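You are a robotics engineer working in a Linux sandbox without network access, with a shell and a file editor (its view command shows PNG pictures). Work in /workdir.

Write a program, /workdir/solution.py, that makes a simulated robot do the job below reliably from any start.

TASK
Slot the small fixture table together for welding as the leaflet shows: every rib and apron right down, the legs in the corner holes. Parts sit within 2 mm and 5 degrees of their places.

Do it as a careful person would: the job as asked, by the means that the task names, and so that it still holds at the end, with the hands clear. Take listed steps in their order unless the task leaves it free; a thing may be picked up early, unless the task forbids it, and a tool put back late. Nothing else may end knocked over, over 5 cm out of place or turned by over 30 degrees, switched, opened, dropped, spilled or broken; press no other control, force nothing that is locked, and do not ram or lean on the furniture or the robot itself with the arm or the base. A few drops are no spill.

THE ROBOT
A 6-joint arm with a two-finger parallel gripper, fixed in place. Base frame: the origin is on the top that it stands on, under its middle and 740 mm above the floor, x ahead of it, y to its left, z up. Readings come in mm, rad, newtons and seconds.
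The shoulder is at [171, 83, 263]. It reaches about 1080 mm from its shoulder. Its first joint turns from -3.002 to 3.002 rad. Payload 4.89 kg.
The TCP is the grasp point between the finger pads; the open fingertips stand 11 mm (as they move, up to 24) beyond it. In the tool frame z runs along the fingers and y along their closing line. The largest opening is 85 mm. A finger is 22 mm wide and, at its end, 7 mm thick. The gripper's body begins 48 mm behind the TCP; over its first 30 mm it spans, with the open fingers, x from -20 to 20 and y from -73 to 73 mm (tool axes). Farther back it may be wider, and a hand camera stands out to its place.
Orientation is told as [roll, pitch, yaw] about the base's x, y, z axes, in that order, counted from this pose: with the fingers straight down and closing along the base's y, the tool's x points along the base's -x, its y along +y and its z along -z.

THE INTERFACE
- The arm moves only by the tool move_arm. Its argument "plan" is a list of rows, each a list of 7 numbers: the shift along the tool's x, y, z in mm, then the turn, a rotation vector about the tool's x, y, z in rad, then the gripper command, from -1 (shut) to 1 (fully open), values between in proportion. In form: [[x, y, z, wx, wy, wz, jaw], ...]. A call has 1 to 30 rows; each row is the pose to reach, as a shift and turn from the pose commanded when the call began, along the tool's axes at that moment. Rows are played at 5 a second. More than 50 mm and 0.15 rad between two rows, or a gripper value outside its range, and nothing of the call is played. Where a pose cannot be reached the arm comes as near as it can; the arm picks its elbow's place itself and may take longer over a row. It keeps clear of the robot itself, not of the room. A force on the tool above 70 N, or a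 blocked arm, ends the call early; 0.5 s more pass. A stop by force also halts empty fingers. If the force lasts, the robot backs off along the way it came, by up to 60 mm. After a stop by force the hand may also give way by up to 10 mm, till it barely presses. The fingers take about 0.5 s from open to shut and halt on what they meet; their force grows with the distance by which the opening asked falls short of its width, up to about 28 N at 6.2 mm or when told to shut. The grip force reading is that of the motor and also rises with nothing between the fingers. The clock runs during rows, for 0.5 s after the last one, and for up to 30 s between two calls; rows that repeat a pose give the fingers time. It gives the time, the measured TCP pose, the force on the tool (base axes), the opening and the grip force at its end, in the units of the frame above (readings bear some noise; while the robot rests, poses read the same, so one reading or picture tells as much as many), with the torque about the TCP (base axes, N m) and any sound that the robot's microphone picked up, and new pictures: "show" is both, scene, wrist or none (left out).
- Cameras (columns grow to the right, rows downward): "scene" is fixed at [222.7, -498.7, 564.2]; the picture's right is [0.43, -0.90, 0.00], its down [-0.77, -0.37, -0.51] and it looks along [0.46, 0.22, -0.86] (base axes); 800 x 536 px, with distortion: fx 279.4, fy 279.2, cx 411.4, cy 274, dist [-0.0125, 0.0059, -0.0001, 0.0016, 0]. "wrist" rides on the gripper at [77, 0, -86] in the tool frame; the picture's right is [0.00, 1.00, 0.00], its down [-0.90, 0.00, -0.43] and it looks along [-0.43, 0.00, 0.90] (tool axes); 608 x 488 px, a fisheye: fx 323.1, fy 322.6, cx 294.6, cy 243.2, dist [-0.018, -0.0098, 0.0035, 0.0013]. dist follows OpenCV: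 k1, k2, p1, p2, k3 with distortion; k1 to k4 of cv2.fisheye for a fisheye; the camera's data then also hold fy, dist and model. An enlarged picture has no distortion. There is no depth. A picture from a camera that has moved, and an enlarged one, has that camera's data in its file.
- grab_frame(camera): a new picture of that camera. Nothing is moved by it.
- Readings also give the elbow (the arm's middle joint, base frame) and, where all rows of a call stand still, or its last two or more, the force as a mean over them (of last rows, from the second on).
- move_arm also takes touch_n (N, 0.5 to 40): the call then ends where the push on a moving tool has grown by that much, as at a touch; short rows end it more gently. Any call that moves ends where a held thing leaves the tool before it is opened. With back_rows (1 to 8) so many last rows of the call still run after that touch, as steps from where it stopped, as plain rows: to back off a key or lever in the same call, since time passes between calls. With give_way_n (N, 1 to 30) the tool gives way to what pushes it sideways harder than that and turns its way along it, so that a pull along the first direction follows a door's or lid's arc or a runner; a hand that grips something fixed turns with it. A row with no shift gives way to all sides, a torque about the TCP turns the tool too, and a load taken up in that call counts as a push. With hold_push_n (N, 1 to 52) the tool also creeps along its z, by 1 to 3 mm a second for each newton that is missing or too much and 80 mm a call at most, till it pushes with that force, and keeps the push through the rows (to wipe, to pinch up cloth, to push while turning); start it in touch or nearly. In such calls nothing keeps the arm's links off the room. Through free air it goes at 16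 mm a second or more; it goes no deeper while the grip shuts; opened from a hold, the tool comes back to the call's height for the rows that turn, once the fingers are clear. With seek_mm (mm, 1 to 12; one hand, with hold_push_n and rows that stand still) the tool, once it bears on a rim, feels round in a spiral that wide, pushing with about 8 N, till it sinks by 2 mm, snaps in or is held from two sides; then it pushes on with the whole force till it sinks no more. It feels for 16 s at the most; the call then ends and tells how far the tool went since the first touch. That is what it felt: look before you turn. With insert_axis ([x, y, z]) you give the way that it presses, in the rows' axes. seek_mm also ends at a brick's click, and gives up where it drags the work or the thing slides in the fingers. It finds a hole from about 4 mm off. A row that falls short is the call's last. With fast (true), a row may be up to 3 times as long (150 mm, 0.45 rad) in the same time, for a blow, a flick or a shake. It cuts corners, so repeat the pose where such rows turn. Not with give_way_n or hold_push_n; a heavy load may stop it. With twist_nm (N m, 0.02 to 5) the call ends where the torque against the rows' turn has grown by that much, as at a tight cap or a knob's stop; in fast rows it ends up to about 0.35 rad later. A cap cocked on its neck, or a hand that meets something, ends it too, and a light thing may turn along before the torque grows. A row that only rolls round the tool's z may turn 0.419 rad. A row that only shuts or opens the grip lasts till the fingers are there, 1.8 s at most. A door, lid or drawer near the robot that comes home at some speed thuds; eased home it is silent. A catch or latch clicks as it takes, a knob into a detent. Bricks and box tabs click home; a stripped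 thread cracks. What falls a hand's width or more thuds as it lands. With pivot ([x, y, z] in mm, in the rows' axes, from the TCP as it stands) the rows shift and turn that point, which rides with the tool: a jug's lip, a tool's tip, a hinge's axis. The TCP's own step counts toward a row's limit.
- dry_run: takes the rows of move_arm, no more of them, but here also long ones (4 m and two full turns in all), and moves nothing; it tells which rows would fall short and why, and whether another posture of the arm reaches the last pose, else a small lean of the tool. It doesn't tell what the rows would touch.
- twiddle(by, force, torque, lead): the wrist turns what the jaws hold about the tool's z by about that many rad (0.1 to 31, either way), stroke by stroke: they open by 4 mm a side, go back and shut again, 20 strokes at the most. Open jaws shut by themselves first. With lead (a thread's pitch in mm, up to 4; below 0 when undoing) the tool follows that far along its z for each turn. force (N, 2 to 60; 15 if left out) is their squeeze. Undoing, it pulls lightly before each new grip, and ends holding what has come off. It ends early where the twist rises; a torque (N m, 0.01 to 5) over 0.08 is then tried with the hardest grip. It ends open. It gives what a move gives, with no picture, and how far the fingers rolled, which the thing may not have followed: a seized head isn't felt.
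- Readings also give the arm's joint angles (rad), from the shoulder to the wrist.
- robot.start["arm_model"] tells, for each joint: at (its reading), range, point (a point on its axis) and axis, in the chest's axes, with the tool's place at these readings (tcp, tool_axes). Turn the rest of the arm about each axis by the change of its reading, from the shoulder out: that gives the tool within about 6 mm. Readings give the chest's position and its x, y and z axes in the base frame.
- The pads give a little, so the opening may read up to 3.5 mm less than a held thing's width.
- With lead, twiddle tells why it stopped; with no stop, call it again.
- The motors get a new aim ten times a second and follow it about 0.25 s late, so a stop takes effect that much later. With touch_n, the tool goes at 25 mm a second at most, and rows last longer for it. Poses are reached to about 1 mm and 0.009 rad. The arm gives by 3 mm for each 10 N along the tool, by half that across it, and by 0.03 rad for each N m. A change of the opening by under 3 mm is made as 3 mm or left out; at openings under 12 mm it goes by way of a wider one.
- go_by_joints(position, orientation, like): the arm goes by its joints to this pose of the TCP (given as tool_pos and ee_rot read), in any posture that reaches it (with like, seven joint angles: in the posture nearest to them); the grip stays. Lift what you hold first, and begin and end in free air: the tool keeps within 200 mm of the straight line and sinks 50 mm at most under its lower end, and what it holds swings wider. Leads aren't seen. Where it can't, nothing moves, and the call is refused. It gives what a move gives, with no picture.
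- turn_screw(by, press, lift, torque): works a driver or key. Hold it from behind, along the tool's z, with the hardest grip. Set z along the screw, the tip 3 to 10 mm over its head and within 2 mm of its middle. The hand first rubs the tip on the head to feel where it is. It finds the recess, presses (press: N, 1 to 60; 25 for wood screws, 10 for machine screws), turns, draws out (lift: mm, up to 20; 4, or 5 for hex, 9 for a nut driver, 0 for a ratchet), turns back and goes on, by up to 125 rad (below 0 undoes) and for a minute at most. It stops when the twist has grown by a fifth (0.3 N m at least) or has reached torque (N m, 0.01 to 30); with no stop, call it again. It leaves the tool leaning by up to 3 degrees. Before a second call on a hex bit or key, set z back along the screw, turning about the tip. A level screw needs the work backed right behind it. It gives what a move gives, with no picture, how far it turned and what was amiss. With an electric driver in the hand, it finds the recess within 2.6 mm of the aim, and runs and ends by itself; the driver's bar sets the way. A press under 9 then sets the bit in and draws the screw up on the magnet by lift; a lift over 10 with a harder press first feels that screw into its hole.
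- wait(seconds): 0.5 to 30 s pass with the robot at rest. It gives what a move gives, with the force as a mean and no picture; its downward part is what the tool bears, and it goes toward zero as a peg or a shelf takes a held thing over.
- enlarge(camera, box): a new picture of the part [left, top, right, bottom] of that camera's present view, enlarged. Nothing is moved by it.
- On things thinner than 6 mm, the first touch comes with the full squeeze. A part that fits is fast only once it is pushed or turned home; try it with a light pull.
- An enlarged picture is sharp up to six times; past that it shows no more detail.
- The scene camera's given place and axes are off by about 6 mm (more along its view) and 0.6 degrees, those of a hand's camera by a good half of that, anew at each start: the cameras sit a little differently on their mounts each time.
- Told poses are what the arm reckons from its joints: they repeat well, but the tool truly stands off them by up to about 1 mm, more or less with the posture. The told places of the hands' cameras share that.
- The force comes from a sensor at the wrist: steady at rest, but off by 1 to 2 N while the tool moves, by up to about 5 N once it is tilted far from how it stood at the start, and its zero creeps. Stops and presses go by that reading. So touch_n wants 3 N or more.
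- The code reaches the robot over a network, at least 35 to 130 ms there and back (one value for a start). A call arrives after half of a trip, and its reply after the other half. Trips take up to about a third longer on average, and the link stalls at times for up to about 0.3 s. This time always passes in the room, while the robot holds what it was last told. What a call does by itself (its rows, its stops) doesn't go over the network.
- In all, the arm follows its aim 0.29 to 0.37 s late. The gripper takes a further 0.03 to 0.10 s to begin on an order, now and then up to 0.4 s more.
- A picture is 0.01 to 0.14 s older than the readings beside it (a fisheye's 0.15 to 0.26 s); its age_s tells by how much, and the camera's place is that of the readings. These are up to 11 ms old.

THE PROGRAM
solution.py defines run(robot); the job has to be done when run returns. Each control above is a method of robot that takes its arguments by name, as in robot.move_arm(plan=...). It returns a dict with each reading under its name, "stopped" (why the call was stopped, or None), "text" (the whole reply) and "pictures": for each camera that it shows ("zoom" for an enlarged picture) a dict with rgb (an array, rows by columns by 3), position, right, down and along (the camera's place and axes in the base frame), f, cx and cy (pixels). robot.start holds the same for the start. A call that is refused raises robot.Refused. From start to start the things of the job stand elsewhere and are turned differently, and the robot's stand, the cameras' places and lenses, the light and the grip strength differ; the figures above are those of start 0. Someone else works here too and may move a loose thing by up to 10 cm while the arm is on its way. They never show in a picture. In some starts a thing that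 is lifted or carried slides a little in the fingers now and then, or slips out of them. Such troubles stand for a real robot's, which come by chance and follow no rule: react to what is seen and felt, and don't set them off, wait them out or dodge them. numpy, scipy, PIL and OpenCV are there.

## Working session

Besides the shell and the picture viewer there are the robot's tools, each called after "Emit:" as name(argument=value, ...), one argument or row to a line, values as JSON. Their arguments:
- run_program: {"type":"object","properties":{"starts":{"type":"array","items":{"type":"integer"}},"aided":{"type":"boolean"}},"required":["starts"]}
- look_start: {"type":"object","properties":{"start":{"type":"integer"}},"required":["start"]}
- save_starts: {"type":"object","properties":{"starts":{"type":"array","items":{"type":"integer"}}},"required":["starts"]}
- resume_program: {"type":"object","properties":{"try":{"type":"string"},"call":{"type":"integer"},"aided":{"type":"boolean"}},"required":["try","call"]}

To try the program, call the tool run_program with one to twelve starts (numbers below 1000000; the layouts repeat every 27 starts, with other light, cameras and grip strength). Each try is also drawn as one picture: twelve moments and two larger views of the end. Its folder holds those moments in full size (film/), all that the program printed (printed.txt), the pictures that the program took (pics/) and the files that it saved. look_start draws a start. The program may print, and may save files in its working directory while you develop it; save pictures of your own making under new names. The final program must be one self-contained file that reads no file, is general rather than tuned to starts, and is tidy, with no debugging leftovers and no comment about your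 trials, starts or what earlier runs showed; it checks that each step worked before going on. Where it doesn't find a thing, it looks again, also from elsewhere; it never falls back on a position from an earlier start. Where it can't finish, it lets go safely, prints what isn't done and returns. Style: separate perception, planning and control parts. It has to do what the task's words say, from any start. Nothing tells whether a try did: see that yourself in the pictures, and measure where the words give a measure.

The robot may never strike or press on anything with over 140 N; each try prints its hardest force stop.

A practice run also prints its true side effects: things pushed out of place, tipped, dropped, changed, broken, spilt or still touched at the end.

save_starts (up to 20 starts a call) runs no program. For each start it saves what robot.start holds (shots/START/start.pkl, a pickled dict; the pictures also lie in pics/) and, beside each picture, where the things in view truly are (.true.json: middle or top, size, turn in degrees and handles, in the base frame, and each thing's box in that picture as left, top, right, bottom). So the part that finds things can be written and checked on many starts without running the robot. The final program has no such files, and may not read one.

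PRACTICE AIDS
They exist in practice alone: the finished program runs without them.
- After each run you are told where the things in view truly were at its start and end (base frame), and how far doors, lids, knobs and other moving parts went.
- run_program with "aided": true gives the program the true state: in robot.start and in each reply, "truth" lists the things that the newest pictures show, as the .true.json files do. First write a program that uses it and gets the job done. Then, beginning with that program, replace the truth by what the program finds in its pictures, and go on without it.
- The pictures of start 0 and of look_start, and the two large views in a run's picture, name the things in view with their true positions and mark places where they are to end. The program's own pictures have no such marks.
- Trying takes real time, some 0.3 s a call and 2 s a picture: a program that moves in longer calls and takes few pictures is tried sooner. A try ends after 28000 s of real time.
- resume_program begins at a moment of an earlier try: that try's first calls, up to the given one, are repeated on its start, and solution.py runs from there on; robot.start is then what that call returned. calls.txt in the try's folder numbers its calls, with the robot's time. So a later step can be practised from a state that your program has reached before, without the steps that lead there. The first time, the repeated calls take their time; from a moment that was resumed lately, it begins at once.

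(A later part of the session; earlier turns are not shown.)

```bash
cd /workdir && cat src/10_head.py src/55_bench.py src/60_reach.py src/65_grasp.py
```

```text
"""Slots the small fixture table together: long ribs, long aprons, cross ribs, end aprons, legs.

Lengths are in mm, angles in rad, forces in N; places are in the robot's base frame.
"""
import collections
import contextlib
import functools
import itertools
from dataclasses import dataclass, replace

import cv2
import numpy as np
from scipy import ndimage
from scipy.optimize import least_squares
from scipy.spatial.transform import Rotation

# ======================================================================================
# The kit and the hand
# ======================================================================================

# Top plate, in its own frame: u along it, v across it.
PLATE_SIZE = (243.5, 173.4)
PLATE_TOP = 6.0
HOLE_RADIUS = 8.5
HOLES = [(u, v) for u in (-75, -25, 25, 75) for v in (-50, 0, 50)]
CORNER_HOLES = [(u, v) for u in (-75, 75) for v in (-50, 50)]
SLOT_SIZE = (20.55, 4.55)
SLOTS_ALONG = [(s * a, t * a) for a in (25, 75) for s in (-1, 1) for t in (-1, 1)]
SLOTS_ACROSS = [(u, 0) for u in (-50, 0, 50)] + [(u, v) for u in (-100, 100) for v in (-50, 50)]
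CLAMP_SIZE = (44.0, 24.0, 20.0)
CLAMP_PLACES = ((-137, 0), (137, 0))

# Ribs and aprons, in their own frame: x along them, z up, the origin in the top edge's middle.
THICKNESS = 4.0
BODY_HEIGHT = 40.0
TAB_HEIGHT = 5.5
NOTCH_DEPTH = 20.0
NOTCH_MOUTH = 7.55
TOP_FACE = 3.65  # what the rounded edges leave of the thickness
RACK_PITCH = 36.0
RACKED_TOP = 49.5
RACK_BASE = 3.0
COMB_SIZE = (10.0, 22.0)
COMB_INSET = 50.0  # from a racked part's end


@dataclass(frozen=True)
class Kind:
    name: str
    length: float
    lengthwise: bool  # runs along the plate and has its notches at the top
    notches: tuple
    tabs: tuple
    holes: tuple
    places: tuple  # (u, v) of its middle on the plate


LONG_RIB = Kind("long rib", 220, True, (-100, -50, 0, 50, 100), (-25, 25), (), ((0, -25), (0, 25)))
LONG_APRON = Kind("long apron", 220, True, (-100, -50, 0, 50, 100), (-75, 75), (-75, -25, 25, 75),
                  ((0, -75), (0, 75)))
CROSS_RIB = Kind("cross rib", 170, False, (-75, -25, 25, 75), (0,), (), ((0, 0), (-50, 0), (50, 0)))
END_APRON = Kind("end apron", 170, False, (-75, -25, 25, 75), (-50, 50), (-50, 0, 50), ((-100, 0), (100, 0)))
LEAFLET_ORDER = (LONG_RIB, LONG_APRON, CROSS_RIB, END_APRON)
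RACKS = ((LONG_RIB, LONG_APRON), (CROSS_RIB, END_APRON))

# Legs, in their own frame: the origin in the middle of the black cap's top, z up through it.
LEG_COUNT = 4
LEG_LENGTH = 81.5
LEG_RADIUS = 12.5
CAP_HEIGHT = 6.0
SPIGOT_HEIGHT = 5.5
SPIGOT_RADIUS = 8.0

# The leaflet leans back on its stand.
LEAFLET_SIZE = (420.0, 297.0)
LEAFLET_LEAN = 0.468

# The hand, in the tool frame.
FULL_GAP = 85.0
PAD_WIDTH = 22.0
CAMERA_PLACE = np.array([77.0, 0.0, -86.0])
CAMERA_SIGHT = np.array([-0.43, 0.0, 0.903])
CAMERA_BALLS = np.array([[82.0, 0, -102, 28], [55, 0, -115, 28], [-46, 0, -88, 24]])
ARM_RADIUS = 42.0

UP = np.array([0.0, 0.0, 1.0])
HAND_DOWN = np.diag([-1.0, 1.0, -1.0])


def unit(v):
    v = np.asarray(v, float)
    return v / np.linalg.norm(v, axis=-1, keepdims=True)


def turn(rotvec):
    return Rotation.from_rotvec(rotvec).as_matrix()


def rotvec(matrix):
    return Rotation.from_matrix(matrix).as_rotvec()


def heading(angle):
    return np.array([np.cos(angle), np.sin(angle), 0.0])


def wrap(angle, period=2 * np.pi):
    return (angle + period / 2) % period - period / 2


def tilt_of(direction):
    """The angle between a direction and the vertical."""
    return np.arccos(np.clip(direction[..., 2], -1, 1))


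def hand_axes(yaw, lean=0.0):
    """Tool axes of a hand that points down; a positive lean raises the camera's side."""
    return turn(UP * yaw) @ turn([0.0, lean, 0.0]) @ HAND_DOWN


def axes_of(x, z):
    return np.stack([x, np.cross(z, x), z], -1)


def axes_about(z):
    """Axes with this z; their x is level."""
    return axes_of(unit(np.cross(UP, z) + [1e-9, 0, 0]), z)


def fingertip(gap):
    """How far the fingertips stand beyond the TCP at this opening."""
    return np.sqrt(57.15 ** 2 - (gap / 2 - 4.9) ** 2) - 32.5


def hand_balls(gap):
    """The gripper as balls: rows of x, y, z and radius in the tool frame."""
    face, tip = gap / 2, fingertip(gap)
    knuckle = np.array([56 + gap / 14, -64 - 23 * (gap / FULL_GAP) ** 1.5])
    heel, joint = np.array([face + 25.7, tip - 51.4]), np.array([face + 7.8, tip - 44.8])
    finger = [(x, face + y, tip, 0) for x in (-11, 11) for y in (0, 7)]
    finger += [(x, face + 3.6, tip - z, 3.6) for x in (-7.5, 0, 7.5) for z in (3.6, 10, 17, 24, 31)]
    for start, end, width, radius, count in (((face + 7, tip - 24), joint, 7, 6.5, 3), (joint, heel, 7, 7, 3),
                                             (heel, knuckle, 7, 7, 6), (joint, (13, -77), 12.5, 7, 6)):
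        finger += [(x, y, z, radius) for y, z in np.linspace(start, end, count) for x in (-width, 0, width)]
    palm = [(x, y, -61, 13) for x in (-8, 8) for y in (-26, -9, 9, 26)]
    body = [(0, 0, z, 42) for z in (-108, -135, -165, -200)]
    return np.concatenate([finger, np.multiply(finger, [1, -1, 1, 1]), palm, body])


@functools.lru_cache
def body_balls(gap):
    """The gripper with its camera."""
    return np.concatenate([hand_balls(gap), CAMERA_BALLS])


@dataclass(eq=False)
class Pose:
    """A place and axes; both may carry leading dimensions for many poses at once."""
    position: np.ndarray
    axes: np.ndarray

    def __matmul__(self, other):
        return Pose(self.position + (self.axes @ other.position[..., None])[..., 0], self.axes @ other.axes)

    def __getitem__(self, index):
        return Pose(self.position[index], self.axes[index])

    def __iter__(self):
        return map(Pose, self.position, self.axes)

    def inverse(self):
        return Pose(-self.position @ self.axes, self.axes.T)

    def carry(self, points):
        """Points of this frame in the outer frame."""
        return self.position[..., None, :] + self.swing(points)

    def swing(self, directions):
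        return np.asarray(directions, float) @ np.swapaxes(self.axes, -1, -2)

    def shifted(self, shift):
        return Pose(self.position + shift, self.axes)

    def backed(self, distance):
        """Drawn back along its own z."""
        position = self.position - np.asarray(distance, float)[..., None] * self.axes[..., 2]
        return Pose(position, np.broadcast_to(self.axes, position.shape + (3,)))

    def nudged(self, change):
        """Shifted along and turned about its own axes by rows of (x, y, z, wx, wy, wz)."""
        change = np.asarray(change, float)
        return self @ Pose(change[..., :3], turn(change[..., 3:]))


def combinations(*ranges):
    return np.stack(np.meshgrid(*ranges, indexing="ij"), -1).reshape(-1, len(ranges)).astype(float)


def span(half, step):
    """Values from -half to half."""
    return np.arange(-round(half / step), round(half / step) + 1) * step


# ======================================================================================
# Perception: what is where on the bench
# ======================================================================================

SEATED_WITHIN = 2.0


@dataclass(eq=False)
class Solid:
    """A box, or a cylinder about its z, with these half sizes."""
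    pose: Pose
    half: tuple
    round: bool = False

    def distance(self, points):
        local = np.abs((points - self.pose.position) @ self.pose.axes)
        if self.round:
            local = np.stack([np.hypot(local[..., 0], local[..., 1]), 0 * local[..., 0], local[..., 2]], -1)
        outside = local - self.half
        return np.linalg.norm(np.maximum(outside, 0), axis=-1) + np.minimum(outside.max(-1), 0)


def block(middle, angle, length, width, height):
    """A box that stands on the bench."""
    return Solid(Pose(np.array([*middle[:2], height / 2]), turn(UP * angle)), (length / 2, width / 2, height / 2))


def leg_solid(leg):
    return Solid(leg.backed(LEG_LENGTH / 2), (LEG_RADIUS, LEG_RADIUS, LEG_LENGTH / 2), True)


def part_solid(part):
    return Solid(part.pose.backed(BODY_HEIGHT / 2), (part.kind.length / 2, THICKNESS / 2, BODY_HEIGHT / 2))


def part_points(kind):
    """Points all along a part's top edge, middle and bottom edge."""
    return combinations(np.linspace(-0.5, 0.5, 23) * kind.length, [0], [-2, -BODY_HEIGHT / 2, -BODY_HEIGHT - 3])


def rack_solids(parts):
    """The base and the two combs of the rack that these parts stand in."""
    middle = np.mean([part.pose.position for part in parts], 0)
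    along, angle = parts[0].pose.axes[:, 0], np.arctan2(*parts[0].pose.axes[1::-1, 0])
    comb, width = parts[0].kind.length / 2 - COMB_INSET, len(parts) * RACK_PITCH - 8
    return [block(middle, angle, 2 * comb + COMB_SIZE[0], width, RACK_BASE),
            *(block(middle + side * comb * along, angle, COMB_SIZE[0], width, COMB_SIZE[1]) for side in (-1, 1))]


def find_leaflet(views, plate):
    """The leaflet behind the plate as a list of one solid, or of none."""
    width, height = LEAFLET_SIZE
    face = Pose(np.zeros(3), turn([-LEAFLET_LEAN, 0, 0]))
    corners = face.carry(np.array([[-0.5, 0, 0], [0.5, 0, 0], [0.5, 0, 1], [-0.5, 0, 1]]) * [width, 0, height])
    sides = np.roll(corners, -1, 0) - corners
    points = np.concatenate([corners + share * sides for share in np.linspace(0.05, 0.95, 10)])
    tangents = np.tile(unit(sides), (10, 1))
    foot = Pose(plate.at(0, 230, -PLATE_TOP), turn(UP * plate.yaw))
    for blur, *ranges in ((5, span(200, 12.5), span(140, 7), span(0.4, 0.05)),
                          (2, span(12, 3), span(9, 3), span(0.04, 0.01))):
        feet = foot.nudged(combinations(ranges[0], ranges[1], [0], [0], [0], ranges[2]))
        found = [edge_support(view, feet.carry(points), feet.swing(tangents), blur) for view in views]
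        support, seen = np.sum(found, (0, 3), float)
        scores = support / np.maximum(seen, len(points))
        foot = feet[np.argmax(scores)]
    return [Solid((foot @ face).backed(-height / 2), (width / 2 + 2, 3, height / 2 + 2))] * int(scores.max() > 0.4)


class Ground:
    """The bench top as a map, with heights for whatever unknown things cover it.

    Small things count as low; large ones, like the leaning leaflet, rise from their rim inward.
    """
    CELL = 2.0
    HALF = np.array([520.0, 760.0])
    LOW, SLOPE, TALL = 12.0, 1.4, 270.0

    def __init__(self, plate):
        self.frame = Pose(plate.centre * [1, 1, 0], turn(UP * (plate.yaw - np.pi / 2)))
        self.points = level_grid(plate.centre, self.HALF, 1 / self.CELL, 0, plate.yaw - np.pi / 2)
        self.red = np.zeros(self.points.shape[:2], bool)
        self.off_bench = self.off_unknown = self.into_large = np.full(self.red.shape, -1e3)
        self.rim = None  # a point on the front edge and the way outward, once measured closely

    def add(self, views, things):
        """Takes in what these pictures show of the bare bench; `things` are the solids known to be on it."""
        for view in views:
            pixels = view.project(self.points)
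            steep = np.linalg.norm(self.points - view.position, axis=-1) < 2.6 * view.position[2]
            self.red |= steep & view.clear(pixels) & (sample(redness(view.rgb), pixels) > 0.1)
        patches = ndimage.label(ndimage.binary_opening(self.red))[0]
        bare = patches == np.argmax(np.bincount(patches[patches > 0], minlength=2))
        cells = np.argwhere(bare)[:, ::-1].astype(np.int32)
        hull = cv2.convexHull(np.concatenate([cells, cells * np.int32([0, 1])]))
        bench = cv2.fillConvexPoly(np.zeros(bare.shape, np.uint8), hull, 1) > 0
        bench[:, bare.shape[1] - int(np.median(np.argmax(bare[bare.any(1), ::-1], 1))):] = False
        unknown = bench & ~bare
        for solid in things:
            unknown[unknown] = solid.distance(self.points[unknown] + 8 * UP) > 7
        unknown = ndimage.binary_opening(unknown, np.ones((7, 7)))
        large = ndimage.binary_propagation(self._signed(unknown) < -40, mask=unknown)
        self.off_bench, self.off_unknown = self._signed(bench), self._signed(unknown)
        self.into_large = -self._signed(large)

    def _signed(self, mask):
        """The distance to a region of the map, below zero within it."""
        if not mask.any():
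            return np.full(mask.shape, 1e3)
        return (ndimage.distance_transform_edt(~mask) - ndimage.distance_transform_edt(mask)) * self.CELL

    def _cells(self, points):
        local = ((points - self.frame.position) @ self.frame.axes)[..., :2]
        cells = np.rint((np.clip(local, -self.HALF, self.HALF) + self.HALF) / self.CELL).astype(int)
        return cells[..., 1], cells[..., 0]

    def holds(self, points):
        """Whether loose things can lie at these points."""
        cells = self._cells(points)
        return (self.off_bench[cells] < 25) & (self.into_large[cells] < 40)

    def distance(self, points):
        cells, z = self._cells(points), points[..., 2]

        def over(off, height):
            return np.where(off > 0, np.hypot(off, np.maximum(z - height, 0)), z - height)

        tall = (z - np.minimum(self.SLOPE * self.into_large[cells], self.TALL)) / np.hypot(1, self.SLOPE)
        off_bench = self.off_bench[cells]
        if self.rim:
            off_bench = np.maximum(off_bench, (points - self.rim[0]) @ self.rim[1])
        return np.min([over(off_bench, 0), over(self.off_unknown[cells], self.LOW), tall], 0)

    def open_places(self, room):
        """Places with this much bare bench all round, and far from large things."""
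        free = (self.off_bench < -room) & (self.off_unknown > room) & (self.into_large < -3 * room)
        return self.points[::8, ::8][free[::8, ::8]]

    def front_edge(self):
        """Places along the edge that faces away from the robot, and the way outward."""
        rows = np.nonzero((self.off_bench < 0).any(1))[0][::12]
        return self.points[rows, (self.off_bench[rows] < 0).sum(1) - 1], self.frame.axes[:, 0]


def fit_bench_edge(view, place, outward):
    """The point of the bench's edge nearest to `place` and the true way outward; or None."""
    along, steps = np.cross(UP, outward), span(110, 4)
    points = place + np.outer(steps, along)
    pixels, _, height = find_edges(view, redness(view.rgb) * 400, points, along, 28)
    found = height > 0.5 * np.percentile(height, 70)
    if np.sum(found & (height > 20)) < 12:
        return None
    offsets = (view.on_level(pixels[found], 0) - place) @ outward
    slope, offset = least_squares(lambda x: np.polyval(x, steps[found]) - offsets, [0, np.median(offsets)],
                                  loss="cauchy", f_scale=0.4).x
    return place + offset * outward, unit(outward - slope * along)


class Bench:
    """All that is known to be on the bench."""

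    def __init__(self, plate):
        self.plate = plate
        self.ground = Ground(plate)
        self.fixtures = [block(plate.centre, plate.yaw, *PLATE_SIZE, PLATE_TOP),
                         *(block(plate.at(*place), plate.yaw, *CLAMP_SIZE) for place in CLAMP_PLACES)]
< truncated lines 369-627 >
...lambda i: rolls[i], reverse=reach.roll(start) > rolls[chosen].mean())
    return [hands[i] for i in chosen]


# ======================================================================================
# Planning: grasps
# ======================================================================================

PART_GAP = 17.0  # opening that passes between the parts in a rack
LEG_GAP = 38.0
LEG_RELEASE_GAP = 33.0
APPROACH = 45.0
OVERHANG = 14.5  # of a flat part over the bench's edge
GRASP_MARGIN = 1.5
SHOVE_RUN_UP = 8.0


@dataclass(eq=False)
class Grip:
    """A way to hold a thing: the hand's pose in the thing's frame, the opening before, and its drawbacks."""
    hand: Pose
    gap: float
    width: float
    cost: float = 0.0
    seats: bool = False  # a part held so can go straight into its place
    approach: float = APPROACH


@dataclass(eq=False)
class Move:
    """A grip on a part, and the pose that the part is to get by it."""
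    grip: Grip
    target: Pose


@dataclass(eq=False)
class Shove:
    """The pose of the shut hand just off one end of a lying thing, and how that thing is to slide."""
    hand: Pose
    shift: np.ndarray


def flipped(pose):
    """The same place for a part, end for end."""
    return pose.nudged([0, 0, 0, 0, 0, np.pi])


def face_grips(kind):
    """Grips on a part's faces, from its top edge or its bottom edge."""
    best_lean = 0.17 if kind.lengthwise else -0.08  # lets the camera gauge the held part
    sides = combinations((0, np.pi), (0, np.pi))
    for depth, along, lean, gap in combinations((30, 22, 15, 11.5, 8), (0, -6, 6, -25, 25, -50, 50),
                                                (0.17, 0.06, -0.08, -0.25, 0.35), (PART_GAP, 11)):
        axes = hand_axes(0, lean)
        hand = Pose(np.array([along, 0, -depth]) - fingertip(THICKNESS) * axes[:, 2], axes)
        cost = (30 - depth) / 40 + abs(along) / 50 + abs(lean - best_lean) + (PART_GAP - gap) / 20
        for roll, yaw in sides:
            side = Pose(-BODY_HEIGHT * UP * (roll > 0), turn([roll, 0, 0]) @ turn(UP * yaw))
            seats = roll == 0 and abs(along) <= (25 if kind.lengthwise else 6)
            yield Grip(side @ hand, gap, THICKNESS, cost + 2 * (roll > 0), seats, depth + 15)


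def pinch_grips(kind):
    """Grips across a flat part's width; the shut fingertips end level with its far face."""
    offsets = np.array([0, 12, 25, 40, 55, *(kind.length / 2 - np.array([30, 20, 10, 3]))])
    for along, lean, skew, gap in combinations(np.unique([offsets, -offsets]), (0, -0.25, 0.25, -0.5, 0.5),
                                               (0, -0.25, 0.25), (58, 51)):
        on_tab = any(abs(along - tab) < 19 for tab in kind.tabs)
        width = BODY_HEIGHT + TAB_HEIGHT * on_tab
        axes = turn([skew, 0, 0]) @ hand_axes(0, lean)
        sink = THICKNESS / 2 - PAD_WIDTH / 2 * abs(np.sin(lean)) + width / 2 * abs(np.sin(skew))
        hand = Pose(np.array([along, 0, -sink]) - fingertip(width) * axes[:, 2], axes)
        cost = abs(along) / 50 + abs(lean) + 2 * abs(skew) + (58 - gap) / 25
        for roll, yaw in combinations((-np.pi / 2, np.pi / 2), (0, np.pi)):
            side = Pose(-width / 2 * UP, turn([roll, 0, 0]) @ turn(UP * yaw))
            if gap > width + 7:
                yield Grip(side @ hand, gap, width, cost)


def hand_fits(reach, hand, gap, solids, lift=0.0, approach=APPROACH):
    """Whether the open hand can come along its fingers to this pose, and then rise by `lift`."""
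    way = hand.backed(np.array([0, 0.25, 0.6, 1]) * approach)
    return (reach.allows(way).all() and reach.allows(hand.shifted(lift * UP), 2)
            and clearance(way, body_balls(gap), solids, reach).min() > GRASP_MARGIN)


def fitting_grips(reach, part, grips, solids, whim=lambda: 0.0):
    """Those of these grips, the best first, with which the hand gets to the part and shuts on nothing else.

    `whim` gives what to add to each grip's cost, to vary the choice.
    """
    def cost(grip):
        hand = part.pose @ grip.hand
        return (grip.cost + 2 * (not grip.seats) + 0.4 * tilt_of(-hand.axes[:, 2]) + 0.04 * abs(reach.roll(hand) + 0.5)
                + whim())

    for grip in sorted((grip for grip in grips if (part.pose @ grip.hand).axes[2, 2] < 0.1), key=cost):
        hand = part.pose @ grip.hand
        if (hand_fits(reach, hand, grip.gap, [*solids, part_solid(part)], 60, grip.approach)
                and clearance(hand.backed(2), body_balls(grip.width), solids) > 0):
            yield grip


def overhanging(place, outward):
    """The poses of a flat part over the bench's edge: top edge outward first, each with either face up."""
    for z, beyond in ((outward, OVERHANG), (-outward, OVERHANG - BODY_HEIGHT)):
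        for x in (np.cross(UP, outward), np.cross(outward, UP)):
            yield Pose(place + beyond * outward + THICKNESS / 2 * UP, axes_of(x, z))


def plan_seating(reach, part, seat, solids, whim):
    """The best way to bring a part straight to its seat, or None."""
    for grip in fitting_grips(reach, part, (grip for grip in face_grips(part.kind) if grip.seats), solids, whim):
        for target in sorted((seat, flipped(seat)), key=lambda pose: abs(reach.roll(pose @ grip.hand) + 0.5)):
            if hand_fits(reach, target @ grip.hand, PART_GAP, solids, 70):
                return Move(grip, target)
    return None


def plan_laying(reach, part, edge, solids, whim):
    """The best way to lay a part flat over the bench's edge, where it can be taken anew; or None."""
    for grip in fitting_grips(reach, part, [*face_grips(part.kind), *pinch_grips(part.kind)], solids, whim):
        for target in overhanging(*edge):
            hand = (target @ grip.hand).shifted(2 * UP * (grip.width > THICKNESS))
            if hand_fits(reach, hand, grip.gap, solids, 60, grip.approach):
                return Move(grip, target)
    return None


def pushing_hands(body, outward):
    """Poses of the shut hand just off this end of a long solid, the best first."""
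    tip = body.pose.position + (max(body.half) + SHOVE_RUN_UP + 9) * outward
    for lean, quarters in combinations((0, -0.3, 0.3), (1, -1, 0, 2)):
        axes = hand_axes(np.arctan2(outward[1], outward[0]) + quarters * np.pi / 2, lean)
        yield Pose(tip + PAD_WIDTH / 2 * abs(lean) * UP - fingertip(0) * axes[:, 2], axes)


def shoves(reach, body, balls, solids):
    """The ways to slide a lying thing lengthwise; it is given as a solid and as balls."""
    for end, length in combinations((-1, 1), (20, 35, 55, 80, 110)):
        outward = end * body.pose.axes[:, np.argmax(body.half)]
        way = np.outer(np.linspace(0, -length, 12), unit(outward * [1, 1, 0]))
        room = np.array([(solid.distance(balls[:, :3] + way[:, None] + UP) - balls[:, 3]).min(1) for solid in solids])
        if abs(outward[2]) > 0.7 or (room.min(1) < np.minimum(room[:, 0], 0) - 1.5).any():
            continue
        for hand in pushing_hands(body, outward):
            hands = hand.backed(np.full(len(way), 2)).shifted(way * (1 + SHOVE_RUN_UP / length))
            if (hand_fits(reach, hand, 0.0, [*solids, body], 60) and reach.allows(hands).all()
                    and clearance(hands, body_balls(0.0), solids, reach).min() > 0.5):
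                yield Shove(hand, way[-1])
                break


def plan_part_shove(reach, part, solids, whim):
    """A push that slides a part out from beside whatever keeps the fingers off it, or None."""
    def cost(shove):
        middles = (grip for grip in pinch_grips(part.kind) if grip.cost < 2.2)
        easiest = next(fitting_grips(reach, Part(part.kind, part.pose.shifted(shove.shift)), middles, solids), None)
        return (easiest.cost if easiest else 4) + np.linalg.norm(shove.shift) / 100 + 3 * whim()

    return min(shoves(reach, part_solid(part), part_balls(part.kind, part.pose), solids), key=cost, default=None)


def plan_leg_shove(reach, leg, solids, whim):
    """The same for a leg."""
    flanks = Pose(leg.position, axes_about(leg.axes[:, 2])).carry(combinations((-28, 28), [0], np.arange(-70, 0, 10)))

    def cost(shove):
        hemmed = np.any([solid.distance(flanks + shove.shift) < 8 for solid in solids], 0).reshape(2, -1).any(0)
        return 4 * hemmed.mean() + np.linalg.norm(shove.shift) / 100 + 3 * whim()

    return min(shoves(reach, leg_solid(leg), leg_balls(leg), solids), key=cost, default=None)


def plan_righting(reach, part, solids):
    """A wide grip by which the fingers set a part upright that leans in its slots, or None."""
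    grips = (replace(grip, gap=28) for grip in face_grips(part.kind) if grip.gap == PART_GAP)
    return next(fitting_grips(reach, part, grips, solids), None)


def between_pads(held):
    """The pose in the hand that the flat pads leave a part in."""
    x = unit(held.axes[:, 0] * [1, 0, 1])
    return Pose(held.position * [1, 0, 1], axes_of(x, np.cross(x, [0, np.sign(held.axes[1, 1]), 0])))


def leg_in_the_way(legs, part, move):
    """A loose leg that the hand or the part would come too near in this move, or None."""
    balls = np.concatenate([body_balls(move.grip.gap), part_balls(part.kind, move.grip.hand.inverse())])
    ways = [(pose @ move.grip.hand).shifted(np.outer(np.arange(0, 100, 15), UP)) for pose in (part.pose, move.target)]
    for leg in legs:
        if min(clearance(way, balls, [leg_solid(leg)]).min() for way in ways) < 7:
            return leg
    return None


def plan_press(reach, pose, point, solids):
    """The hand's pose with its shut fingertips on this point of a part's top edge, or None."""
    along = np.arctan2(*pose.axes[1::-1, 0])
    hands = [Pose(point + fingertip(0) * UP, hand_axes(along + eighths * np.pi / 4))
             for eighths in (2, -2, 1, -1, 3, -3)]
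    return next((hand for hand in hands if hand_fits(reach, hand.shifted(4 * UP), 0.0, solids)), None)


def choose_edge(reach, bench, part):
    """A free place on the bench's front edge where a level hand can take this part, and the way outward; or None."""
    places, outward = bench.ground.front_edge()
    patch = combinations(np.arange(-70, 1, 10), np.arange(-130, 131, 10), [4]) @ bench.ground.frame.axes.T
    grips = [grip for grip in face_grips(part.kind) if grip.approach < OVERHANG + 15][:4]
    for place in sorted(places, key=lambda place: np.linalg.norm(place - bench.plate.centre)):
        free = (min(solid.distance(place + patch).min() for solid in bench.things([part])) > 15
                and bench.ground.distance(place + patch).min() > 3.9
                and bench.ground.holds(place + patch + 15 * outward).all())
        poses = list(overhanging(place + 6 * outward, outward))[:2]
        if free and all(any(hand_fits(reach, pose @ grip.hand, grip.gap, bench.solids([part]), 150, grip.approach)
                            for grip in grips if grip.seats) for pose in poses):
            return place, outward
    return None


def leg_grips(level):
    """Grips on a leg, for a move in which it is tilted by at most the angle `level`."""
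    depths = np.arange(3.0, LEG_LENGTH - SPIGOT_HEIGHT)
    tip = fingertip(2 * LEG_RADIUS)
    for slant in np.radians(np.arange(-135, 136, 15)):
        axes = hand_axes(0, slant)
        for depth, overlap in combinations((10, 16, 24, 32, 40, 48, 58, 68), (-3, 0, 3, 8, 13)):
            hand = Pose(-depth * UP - (tip - overlap) * axes[:, 2], axes)
            x, _, z = hand.inverse().carry(np.outer(depths, -UP)).T
            touching = depths[(np.abs(x) < PAD_WIDTH / 2) & (z < tip - 2) & (z > tip - 36)]
            if len(touching) >= 8:
                weakness = (12 + np.sin(level) * abs(touching.mean() - 39)) / len(touching)
                if weakness < 2.6:
                    yield Grip(hand, LEG_GAP, 2 * LEG_RADIUS, weakness)


def best_spin(reach, leg, hand, gap, solids):
    """The leg's pose, spun about its axis, that best suits this hand on it, and its cost; or None."""
    spins = np.outer(np.radians(np.arange(0, 360, 7.5)), UP)
    legs = leg @ Pose(np.zeros_like(spins), turn(spins))
    hands = legs @ hand
    usable = (hands.axes[:, 2, 2] < -0.45) & reach.allows(hands) & reach.allows(hands.backed(APPROACH))
    usable &= reach.allows(hands.shifted(60 * UP), 2)
    if usable.any():
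        usable[usable] = clearance(hands[usable], body_balls(2 * LEG_RADIUS)[::2], solids) > 1
    if not usable.any():
        return None
    legs, hands = legs[usable], hands[usable]
    room = np.min([clearance(hands.backed(back), body_balls(gap), solids, reach)
                   for back in (0, APPROACH / 2, APPROACH)], 0)
    cost = (tilt_of(-hands.axes[..., 2]) + 2 * np.abs(hands.axes[:, 2, 1]) + 0.06 * np.abs(reach.roll(hands))
            + 2 / np.clip(room, 3, 30) + 0.3 * ~reach.allows(hands.shifted(100 * UP), 25))
    cost[room < 2.5] = np.inf
    return (legs[np.argmin(cost)], cost.min()) if np.isfinite(cost.min()) else None


def plan_leg_move(reach, leg, target, solids):
    """The best grip to take a leg and set it down at `target`, and both poses as spun for it; or None."""
    tilts = tilt_of(np.array([leg.axes[:, 2], target.axes[:, 2]]))

    def least_cost(grip):
        return grip.cost + np.abs(tilt_of(-grip.hand.axes[:, 2]) - tilts).sum()

    best, lowest = None, np.inf
    for grip in sorted(leg_grips(min(tilts.max(), np.pi / 2)), key=least_cost):
        if least_cost(grip) + 0.3 >= lowest:
            break
        if clearance(leg @ grip.hand, body_balls(grip.gap), [leg_solid(leg)]) < 2:
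            continue
        pick = best_spin(reach, leg, grip.hand, grip.gap, solids)
        place = pick and best_spin(reach, target, grip.hand, LEG_RELEASE_GAP, solids)
        if place and grip.cost + pick[1] + place[1] < lowest:
            best, lowest = (grip, pick[0], place[0]), grip.cost + pick[1] + place[1]
    return best


def parking_places(reach, bench, leg):
    """Free places for a leg, well away from the plate and the racks, the handiest first."""
    places = bench.ground.open_places(62)
    room = np.min([solid.distance(places + 20 * UP) for solid in bench.things(but=[leg])], 0)
    cost = (np.abs(np.linalg.norm((places - reach.shoulder)[:, :2], axis=1) - 560) - 2 * np.minimum(room, 130)
            + 0.3 * np.linalg.norm(places - leg.position, axis=1))
    return places[best_apart(places, (cost.max(initial=0) + 1 - cost) * (room > 65), 100, 2)]


def plan_parking(reach, bench, leg):
    """A move that puts a leg aside, upright if it can or else lying ready to be raised; or None."""
    solids = bench.solids(but=[leg])
    places = parking_places(reach, bench, leg)
    targets = [Pose(place + LEG_LENGTH * UP, np.eye(3)) for place in places]
    for place, angle in itertools.product(places, (0, 0.8, -0.8, 1.6, -1.6)):
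        axis = heading(reach.bearing(place) + angle)
        targets.append(Pose(place + LEG_RADIUS * UP + LEG_LENGTH / 2 * axis, axes_about(axis)))
    return next(filter(None, (plan_leg_move(reach, leg, target, solids) for target in targets)), None)
```

```bash
cd /workdir && sed -n 155,230p src/55_bench.py; cat src/60_reach.py
```

```text
    return place + offset * outward, unit(outward - slope * along)


class Bench:
    """All that is known to be on the bench."""

    def __init__(self, plate):
        self.plate = plate
        self.ground = Ground(plate)
        self.fixtures = [block(plate.centre, plate.yaw, *PLATE_SIZE, PLATE_TOP),
                         *(block(plate.at(*place), plate.yaw, *CLAMP_SIZE) for place in CLAMP_PLACES)]
        self.parts, self.legs = [], []  # the loose ones
        self.seated, self.set_legs = {}, {}  # by their place on the plate

    def seat(self, kind, place):
        """The pose of a part that is right down in its place."""
        return Pose(self.plate.at(*place, BODY_HEIGHT), turn(UP * (self.plate.yaw + np.pi / 2 * (not kind.lengthwise))))

    def socket(self, hole):
        """The pose of a leg that stands in this hole."""
        return Pose(self.plate.at(*hole, LEG_LENGTH - SPIGOT_HEIGHT), np.eye(3))

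    def take_in(self, part):
        """Records a part that has been found, as seated if it is so."""
        corners = part_corners(part.kind)
        for place in part.kind.places:
            seat = self.seat(part.kind, place)
            off = np.abs(seat.inverse().carry(part.pose.carry(corners))) - np.abs(corners)
            if np.abs(off).max() < SEATED_WITHIN:
                self.seated[place] = Part(part.kind, seat)
                return
        self.parts.append(part)

    def over_plate(self, point):
        return self.fixtures[0].distance(point * [1, 1, 0]) < 5

    def strays(self):
        return [part for part in self.parts if not part.racked]

    def clutter(self):
        """The stray parts that lie on the work."""
        return [part for part in self.strays() if any(map(self.over_plate, part.pose.carry(part_points(part.kind))))]

    def all_parts(self):
        return [*self.parts, *self.seated.values()]

    def all_legs(self):
        return [*self.legs, *self.set_legs.values()]

    def knows(self, leg):
        """Whether this leg is one of those on record."""
        return any(leg_solid(known).distance(leg.backed(20).position) < 0 for known in self.all_legs())

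    def missing_kinds(self):
        counts = collections.Counter(part.kind for part in self.all_parts())
        return [kind for kind in LEAFLET_ORDER if counts[kind] < len(kind.places)]

    def missing_legs(self):
        return LEG_COUNT - len(self.all_legs())

    def things(self, but=()):
        """The solids of everything except the ground and these parts or legs."""
        return [*self.fixtures, *(part_solid(part) for part in self.all_parts() if part not in but),
                *(leg_solid(leg) for leg in self.all_legs() if leg not in but)]

    def solids(self, but=()):
        return [*self.things(but), self.ground]


# ======================================================================================
# Planning: what the arm reaches and what the hand keeps clear of
# ======================================================================================

TRAVEL_MARGIN = 16.0
BODY_RADIUS = 278.0  # the wrist keeps this far from the first joint's axis
HAND_RADIUS = 220.0  # and the hand this far
MAST_BEARING = -1.8  # turned farther than this, the arm meets the robot's mast


class Reach:
    """Closed-form kinematics of the arm, in the posture with the elbow up."""

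    def __init__(self, start):
        model, chest = start["arm_model"], np.array(start["chest position"], float)
        points, axes = np.array(model["point"]) + chest, np.array(model["axis"])
        in_plane = points - np.outer(points @ axes[1], axes[1])
        self.shoulder = np.array([*points[0, :2], points[1, 2]])
        self.upper_arm, self.forearm = np.linalg.norm(in_plane[[3, 4]] - in_plane[[1, 3]], axis=1)
        self.side_offset = (points[5] - self.shoulder) @ axes[1]
        self.wrist_length = abs((points[6] - points[5]) @ axes[5])
        self.hand_length = (np.array(model["tcp"]) + chest - points[5]) @ axes[6]

    def wrist(self, position, pointing):
        """The wrist's last joint centre, the axis that leads to it, and the arm's sideways axis."""
        centre = position - self.hand_length * pointing
        x, y, _ = np.moveaxis(centre - self.shoulder, -1, 0)
        bearing = np.arctan2(y, x) - np.arcsin(self.side_offset / np.maximum(np.hypot(x, y), self.side_offset))
        side = np.stack([-np.sin(bearing), np.cos(bearing), 0 * bearing], -1)
        return centre, unit(np.cross(pointing, side)), side

    def bearing(self, place):
        return np.arctan2(*(place - self.shoulder)[1::-1])

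    def radius(self, place):
        return np.linalg.norm((place - self.shoulder)[..., :2], axis=-1)

    def roll(self, pose):
        """The angle of the last joint."""
        link = self.wrist(pose.position, pose.axes[..., 2])[1]
        return np.arctan2((pose.axes[..., 1] * link).sum(-1), -(pose.axes[..., 0] * link).sum(-1))

    def rolled(self, position, pointing, roll):
        link = self.wrist(position, pointing)[1]
        x = -np.cos(roll)[..., None] * link - np.sin(roll)[..., None] * np.cross(pointing, link)
        return Pose(position, axes_of(x, pointing))

    def allows(self, pose, spare=6.0):
        centre, link, side = self.wrist(pose.position, pose.axes[..., 2])
        stretch = np.linalg.norm(centre - self.wrist_length * link - self.side_offset * side - self.shoulder, axis=-1)
        sideways = np.abs((pose.axes[..., 2] * side).sum(-1))
        return ((stretch < self.upper_arm + self.forearm - spare) & (stretch > 170 + spare)
                & (self.radius(centre) > BODY_RADIUS + spare) & (self.radius(pose.position) > HAND_RADIUS + spare)
                & (np.arctan2(-side[..., 0], side[..., 1]) > MAST_BEARING)
                & (sideways < 0.93 - spare / 200) & (np.abs(self.roll(pose)) < 3.0 - spare / 60))

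    def arm_balls(self, pose):
        """Centres of balls of ARM_RADIUS that cover the wrist and the forearm."""
        centre, link, side = self.wrist(pose.position, pose.axes[..., 2])
        second = centre - self.wrist_length * link
        first = second - self.side_offset * side
        stretch = np.linalg.norm(first - self.shoulder, axis=-1, keepdims=True)
        outward = (first - self.shoulder) / stretch
        out = (stretch ** 2 + self.upper_arm ** 2 - self.forearm ** 2) / (2 * stretch)
        up = np.sqrt(np.maximum(self.upper_arm ** 2 - out ** 2, 0))
        elbow = self.shoulder + out * outward + up * np.cross(outward, side)
        forearm = [first + share * (elbow - first) for share in np.linspace(0, 1, 10)]
        return np.stack([centre, second, *(first + share * self.side_offset * side for share in (0.35, 0.7, -0.15)),
                         *forearm], -2)

    def way_from_mast(self, pose):
        """Poses that tip the hand up by the wrist alone and then swing the arm clear of the mast, if need be."""
        centre, link, side = self.wrist(pose.position, pose.axes[:, 2])
        swing = MAST_BEARING + 0.2 - np.arctan2(-side[0], side[1])
        steps = [(centre - self.wrist_length * link, -0.25 * side)] * 3 + [(self.shoulder, swing / 3 * UP)] * 3
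        for pivot, twist in steps if swing > 0.05 else ():
            pose = Pose(pivot + turn(twist) @ (pose.position - pivot), turn(twist) @ pose.axes)
            yield pose

    def line(self, start, goal, shares):
        """Poses on the straight way between two poses that keeps the last joint within its range."""
        def blend(a, b):
            return a + np.multiply.outer(shares, b - a)

        return self.rolled(blend(start.position, goal.position), unit(blend(start.axes[:, 2], goal.axes[:, 2])),
                           blend(self.roll(start), self.roll(goal)))

    def arc(self, start, goal, count):
        """Poses between two poses by which the wrist swings round the first joint's axis."""
        ends = []
        for pose in (start, goal):
            centre = pose.position - self.hand_length * pose.axes[:, 2]
            unswung = np.array([centre - self.shoulder, pose.axes[:, 2]]) @ turn(self.bearing(centre) * UP)
            ends.append([self.bearing(centre), self.roll(pose), *unswung.ravel()])
        for bearing, roll, *unswung in np.linspace(*ends, count + 2)[1:-1]:
            centre, pointing = np.reshape(unswung, (2, 3)) @ turn(-bearing * UP)
            yield self.rolled(self.shoulder + centre + self.hand_length * unit(pointing), unit(pointing), roll)


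def leg_balls(leg):
    depths = np.linspace(LEG_RADIUS, LEG_LENGTH - LEG_RADIUS, 6)
    return np.column_stack([leg.carry(np.outer(depths, -UP)), np.full(6, LEG_RADIUS + 2)])


def part_balls(kind, pose):
    points = pose.carry(part_points(kind))
    return np.column_stack([points, np.full(len(points), THICKNESS / 2)])


def clearance(hands, balls, solids, reach=None):
    """The least distance from these balls of the tool frame (and the arm) to the solids, for each pose."""
    centres, radii = hands.carry(balls[:, :3]), balls[:, 3]
    if reach is not None:
        arm = reach.arm_balls(hands)
        centres = np.concatenate([centres, arm], -2)
        radii = np.concatenate([radii, np.full(arm.shape[-2], ARM_RADIUS)])
    tracks = centres.reshape(-1, len(radii), 3)
    low, high = tracks.min(0), tracks.max(0)
    spread = np.linalg.norm(high - low, axis=-1) / 2 + radii
    least = np.full(centres.shape[:-2], 50.0)
    for solid in solids:
        close = solid.distance((low + high) / 2) - spread < 50
        if close.any():
            least = np.minimum(least, (solid.distance(centres[..., close, :]) - radii[close]).min(-1))
    return least


def raised(reach, pose, height):
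    """This pose lifted to at least `height`, and leant outward as far as the arm then needs."""
    position = pose.position + max(height - pose.position[2], 0) * UP
    easy = 0.6 * heading(reach.bearing(position)) - 0.8 * UP
    leant = (reach.rolled(position, unit((1 - share) * pose.axes[:, 2] + share * easy), reach.roll(pose))
             for share in np.linspace(0, 1, 11))
    return next((lifted for lifted in leant if reach.allows(lifted, 2)), Pose(position, pose.axes))


def plan_travel(reach, start, goal, balls, solids):
    """The corners of the lowest level way from over start to over goal that passes clear of everything; or None."""
    best, most = None, -np.inf
    for height in np.arange(min(start.position[2], goal.position[2]), 400, 10.0):
        first, last = raised(reach, start, height), raised(reach, goal, height)
        for between in ((), reach.arc(first, last, 7)):
            corners = [first, *between, last]
            way = stations(reach, corners, 32)
            allowed = reach.allows(way, 1)
            if allowed[np.argmax(allowed):].all():
                room = clearance(way, balls, solids, reach).min()
                if room > TRAVEL_MARGIN:
                    return corners
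                if room > most + 1:
                    best, most = corners, room
                break
    return best


def stations(reach, corners, count):
    """About so many poses along the way through these corners."""
    shares = np.linspace(0, 1, count // (len(corners) - 1) + 1)[1:]
    lines = [reach.line(start, goal, shares) for start, goal in zip(corners, corners[1:])]
    return Pose(np.concatenate([[corners[0].position], *(line.position for line in lines)]),
                np.concatenate([[corners[0].axes], *(line.axes for line in lines)]))


def lowered(reach, corners, level, balls, solids):
    """The way through these corners, let down towards this level wherever there is room."""
    way = stations(reach, corners, 16)
    dips = np.arange(0, corners[0].position[2] - level + 1, 5.0)
    clear = [reach.allows(lower, 1) & (clearance(lower, balls, solids, reach) > TRAVEL_MARGIN)
             for lower in (way.shifted(-dip * UP) for dip in dips)]
    depths = dips[np.maximum(np.cumprod(clear, 0).sum(0) - 1, 0)]
    return way.shifted(-np.outer(ndimage.minimum_filter1d(depths, 3), UP))


def viewpoints(reach, solids, target, distance, yaws, leans):
    """The reachable and clear hand poses, by these leans and then yaws, that have `target` mid-picture."""
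    axes = np.array([hand_axes(yaw, lean) for lean in leans for yaw in yaws])
    hands = Pose(target - axes @ (CAMERA_PLACE + distance * CAMERA_SIGHT), axes)
    clear = clearance(hands, body_balls(FULL_GAP), solids, reach) > TRAVEL_MARGIN + 2
    return hands[clear & reach.allows(hands) & (reach.radius(hands.position) > HAND_RADIUS + 25)]


def in_sight(hand, points):
    """Which of these points the camera sees past the fingers."""
    rays = unit(hand.inverse().carry(points) - CAMERA_PLACE)
    return (rays[:, 0] > -0.55 * rays[:, 2]) & (rays @ CAMERA_SIGHT > 0.76)


def spread_viewpoints(reach, solids, target, distance, count, start):
    """Hand poses that look down on `target` from well-spread sides, in a handy order."""
    hands = viewpoints(reach, solids, target, distance, np.radians(np.arange(0, 360, 15)),
                       (0.1, -0.05, -0.2, -0.35, -0.5, 0.75, 0.9))
    if not len(hands.position):
        return []
    sights, rolls = hands.swing([CAMERA_SIGHT])[:, 0], reach.roll(hands)
    cost = (np.abs(tilt_of(-sights) - 0.42) + 0.3 * tilt_of(-hands.axes[..., 2])
            + 0.06 * np.abs(rolls - reach.roll(start)))
    chosen = []
    for _ in range(count):
        apart = np.linalg.norm(sights[:, None] - sights[chosen], axis=-1).min(1, initial=0.62)
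        chosen.append(int(np.argmin(cost - 2 * apart)))
    chosen.sort(key=lambda i: rolls[i], reverse=reach.roll(start) > rolls[chosen].mean())
    return [hands[i] for i in chosen]
```

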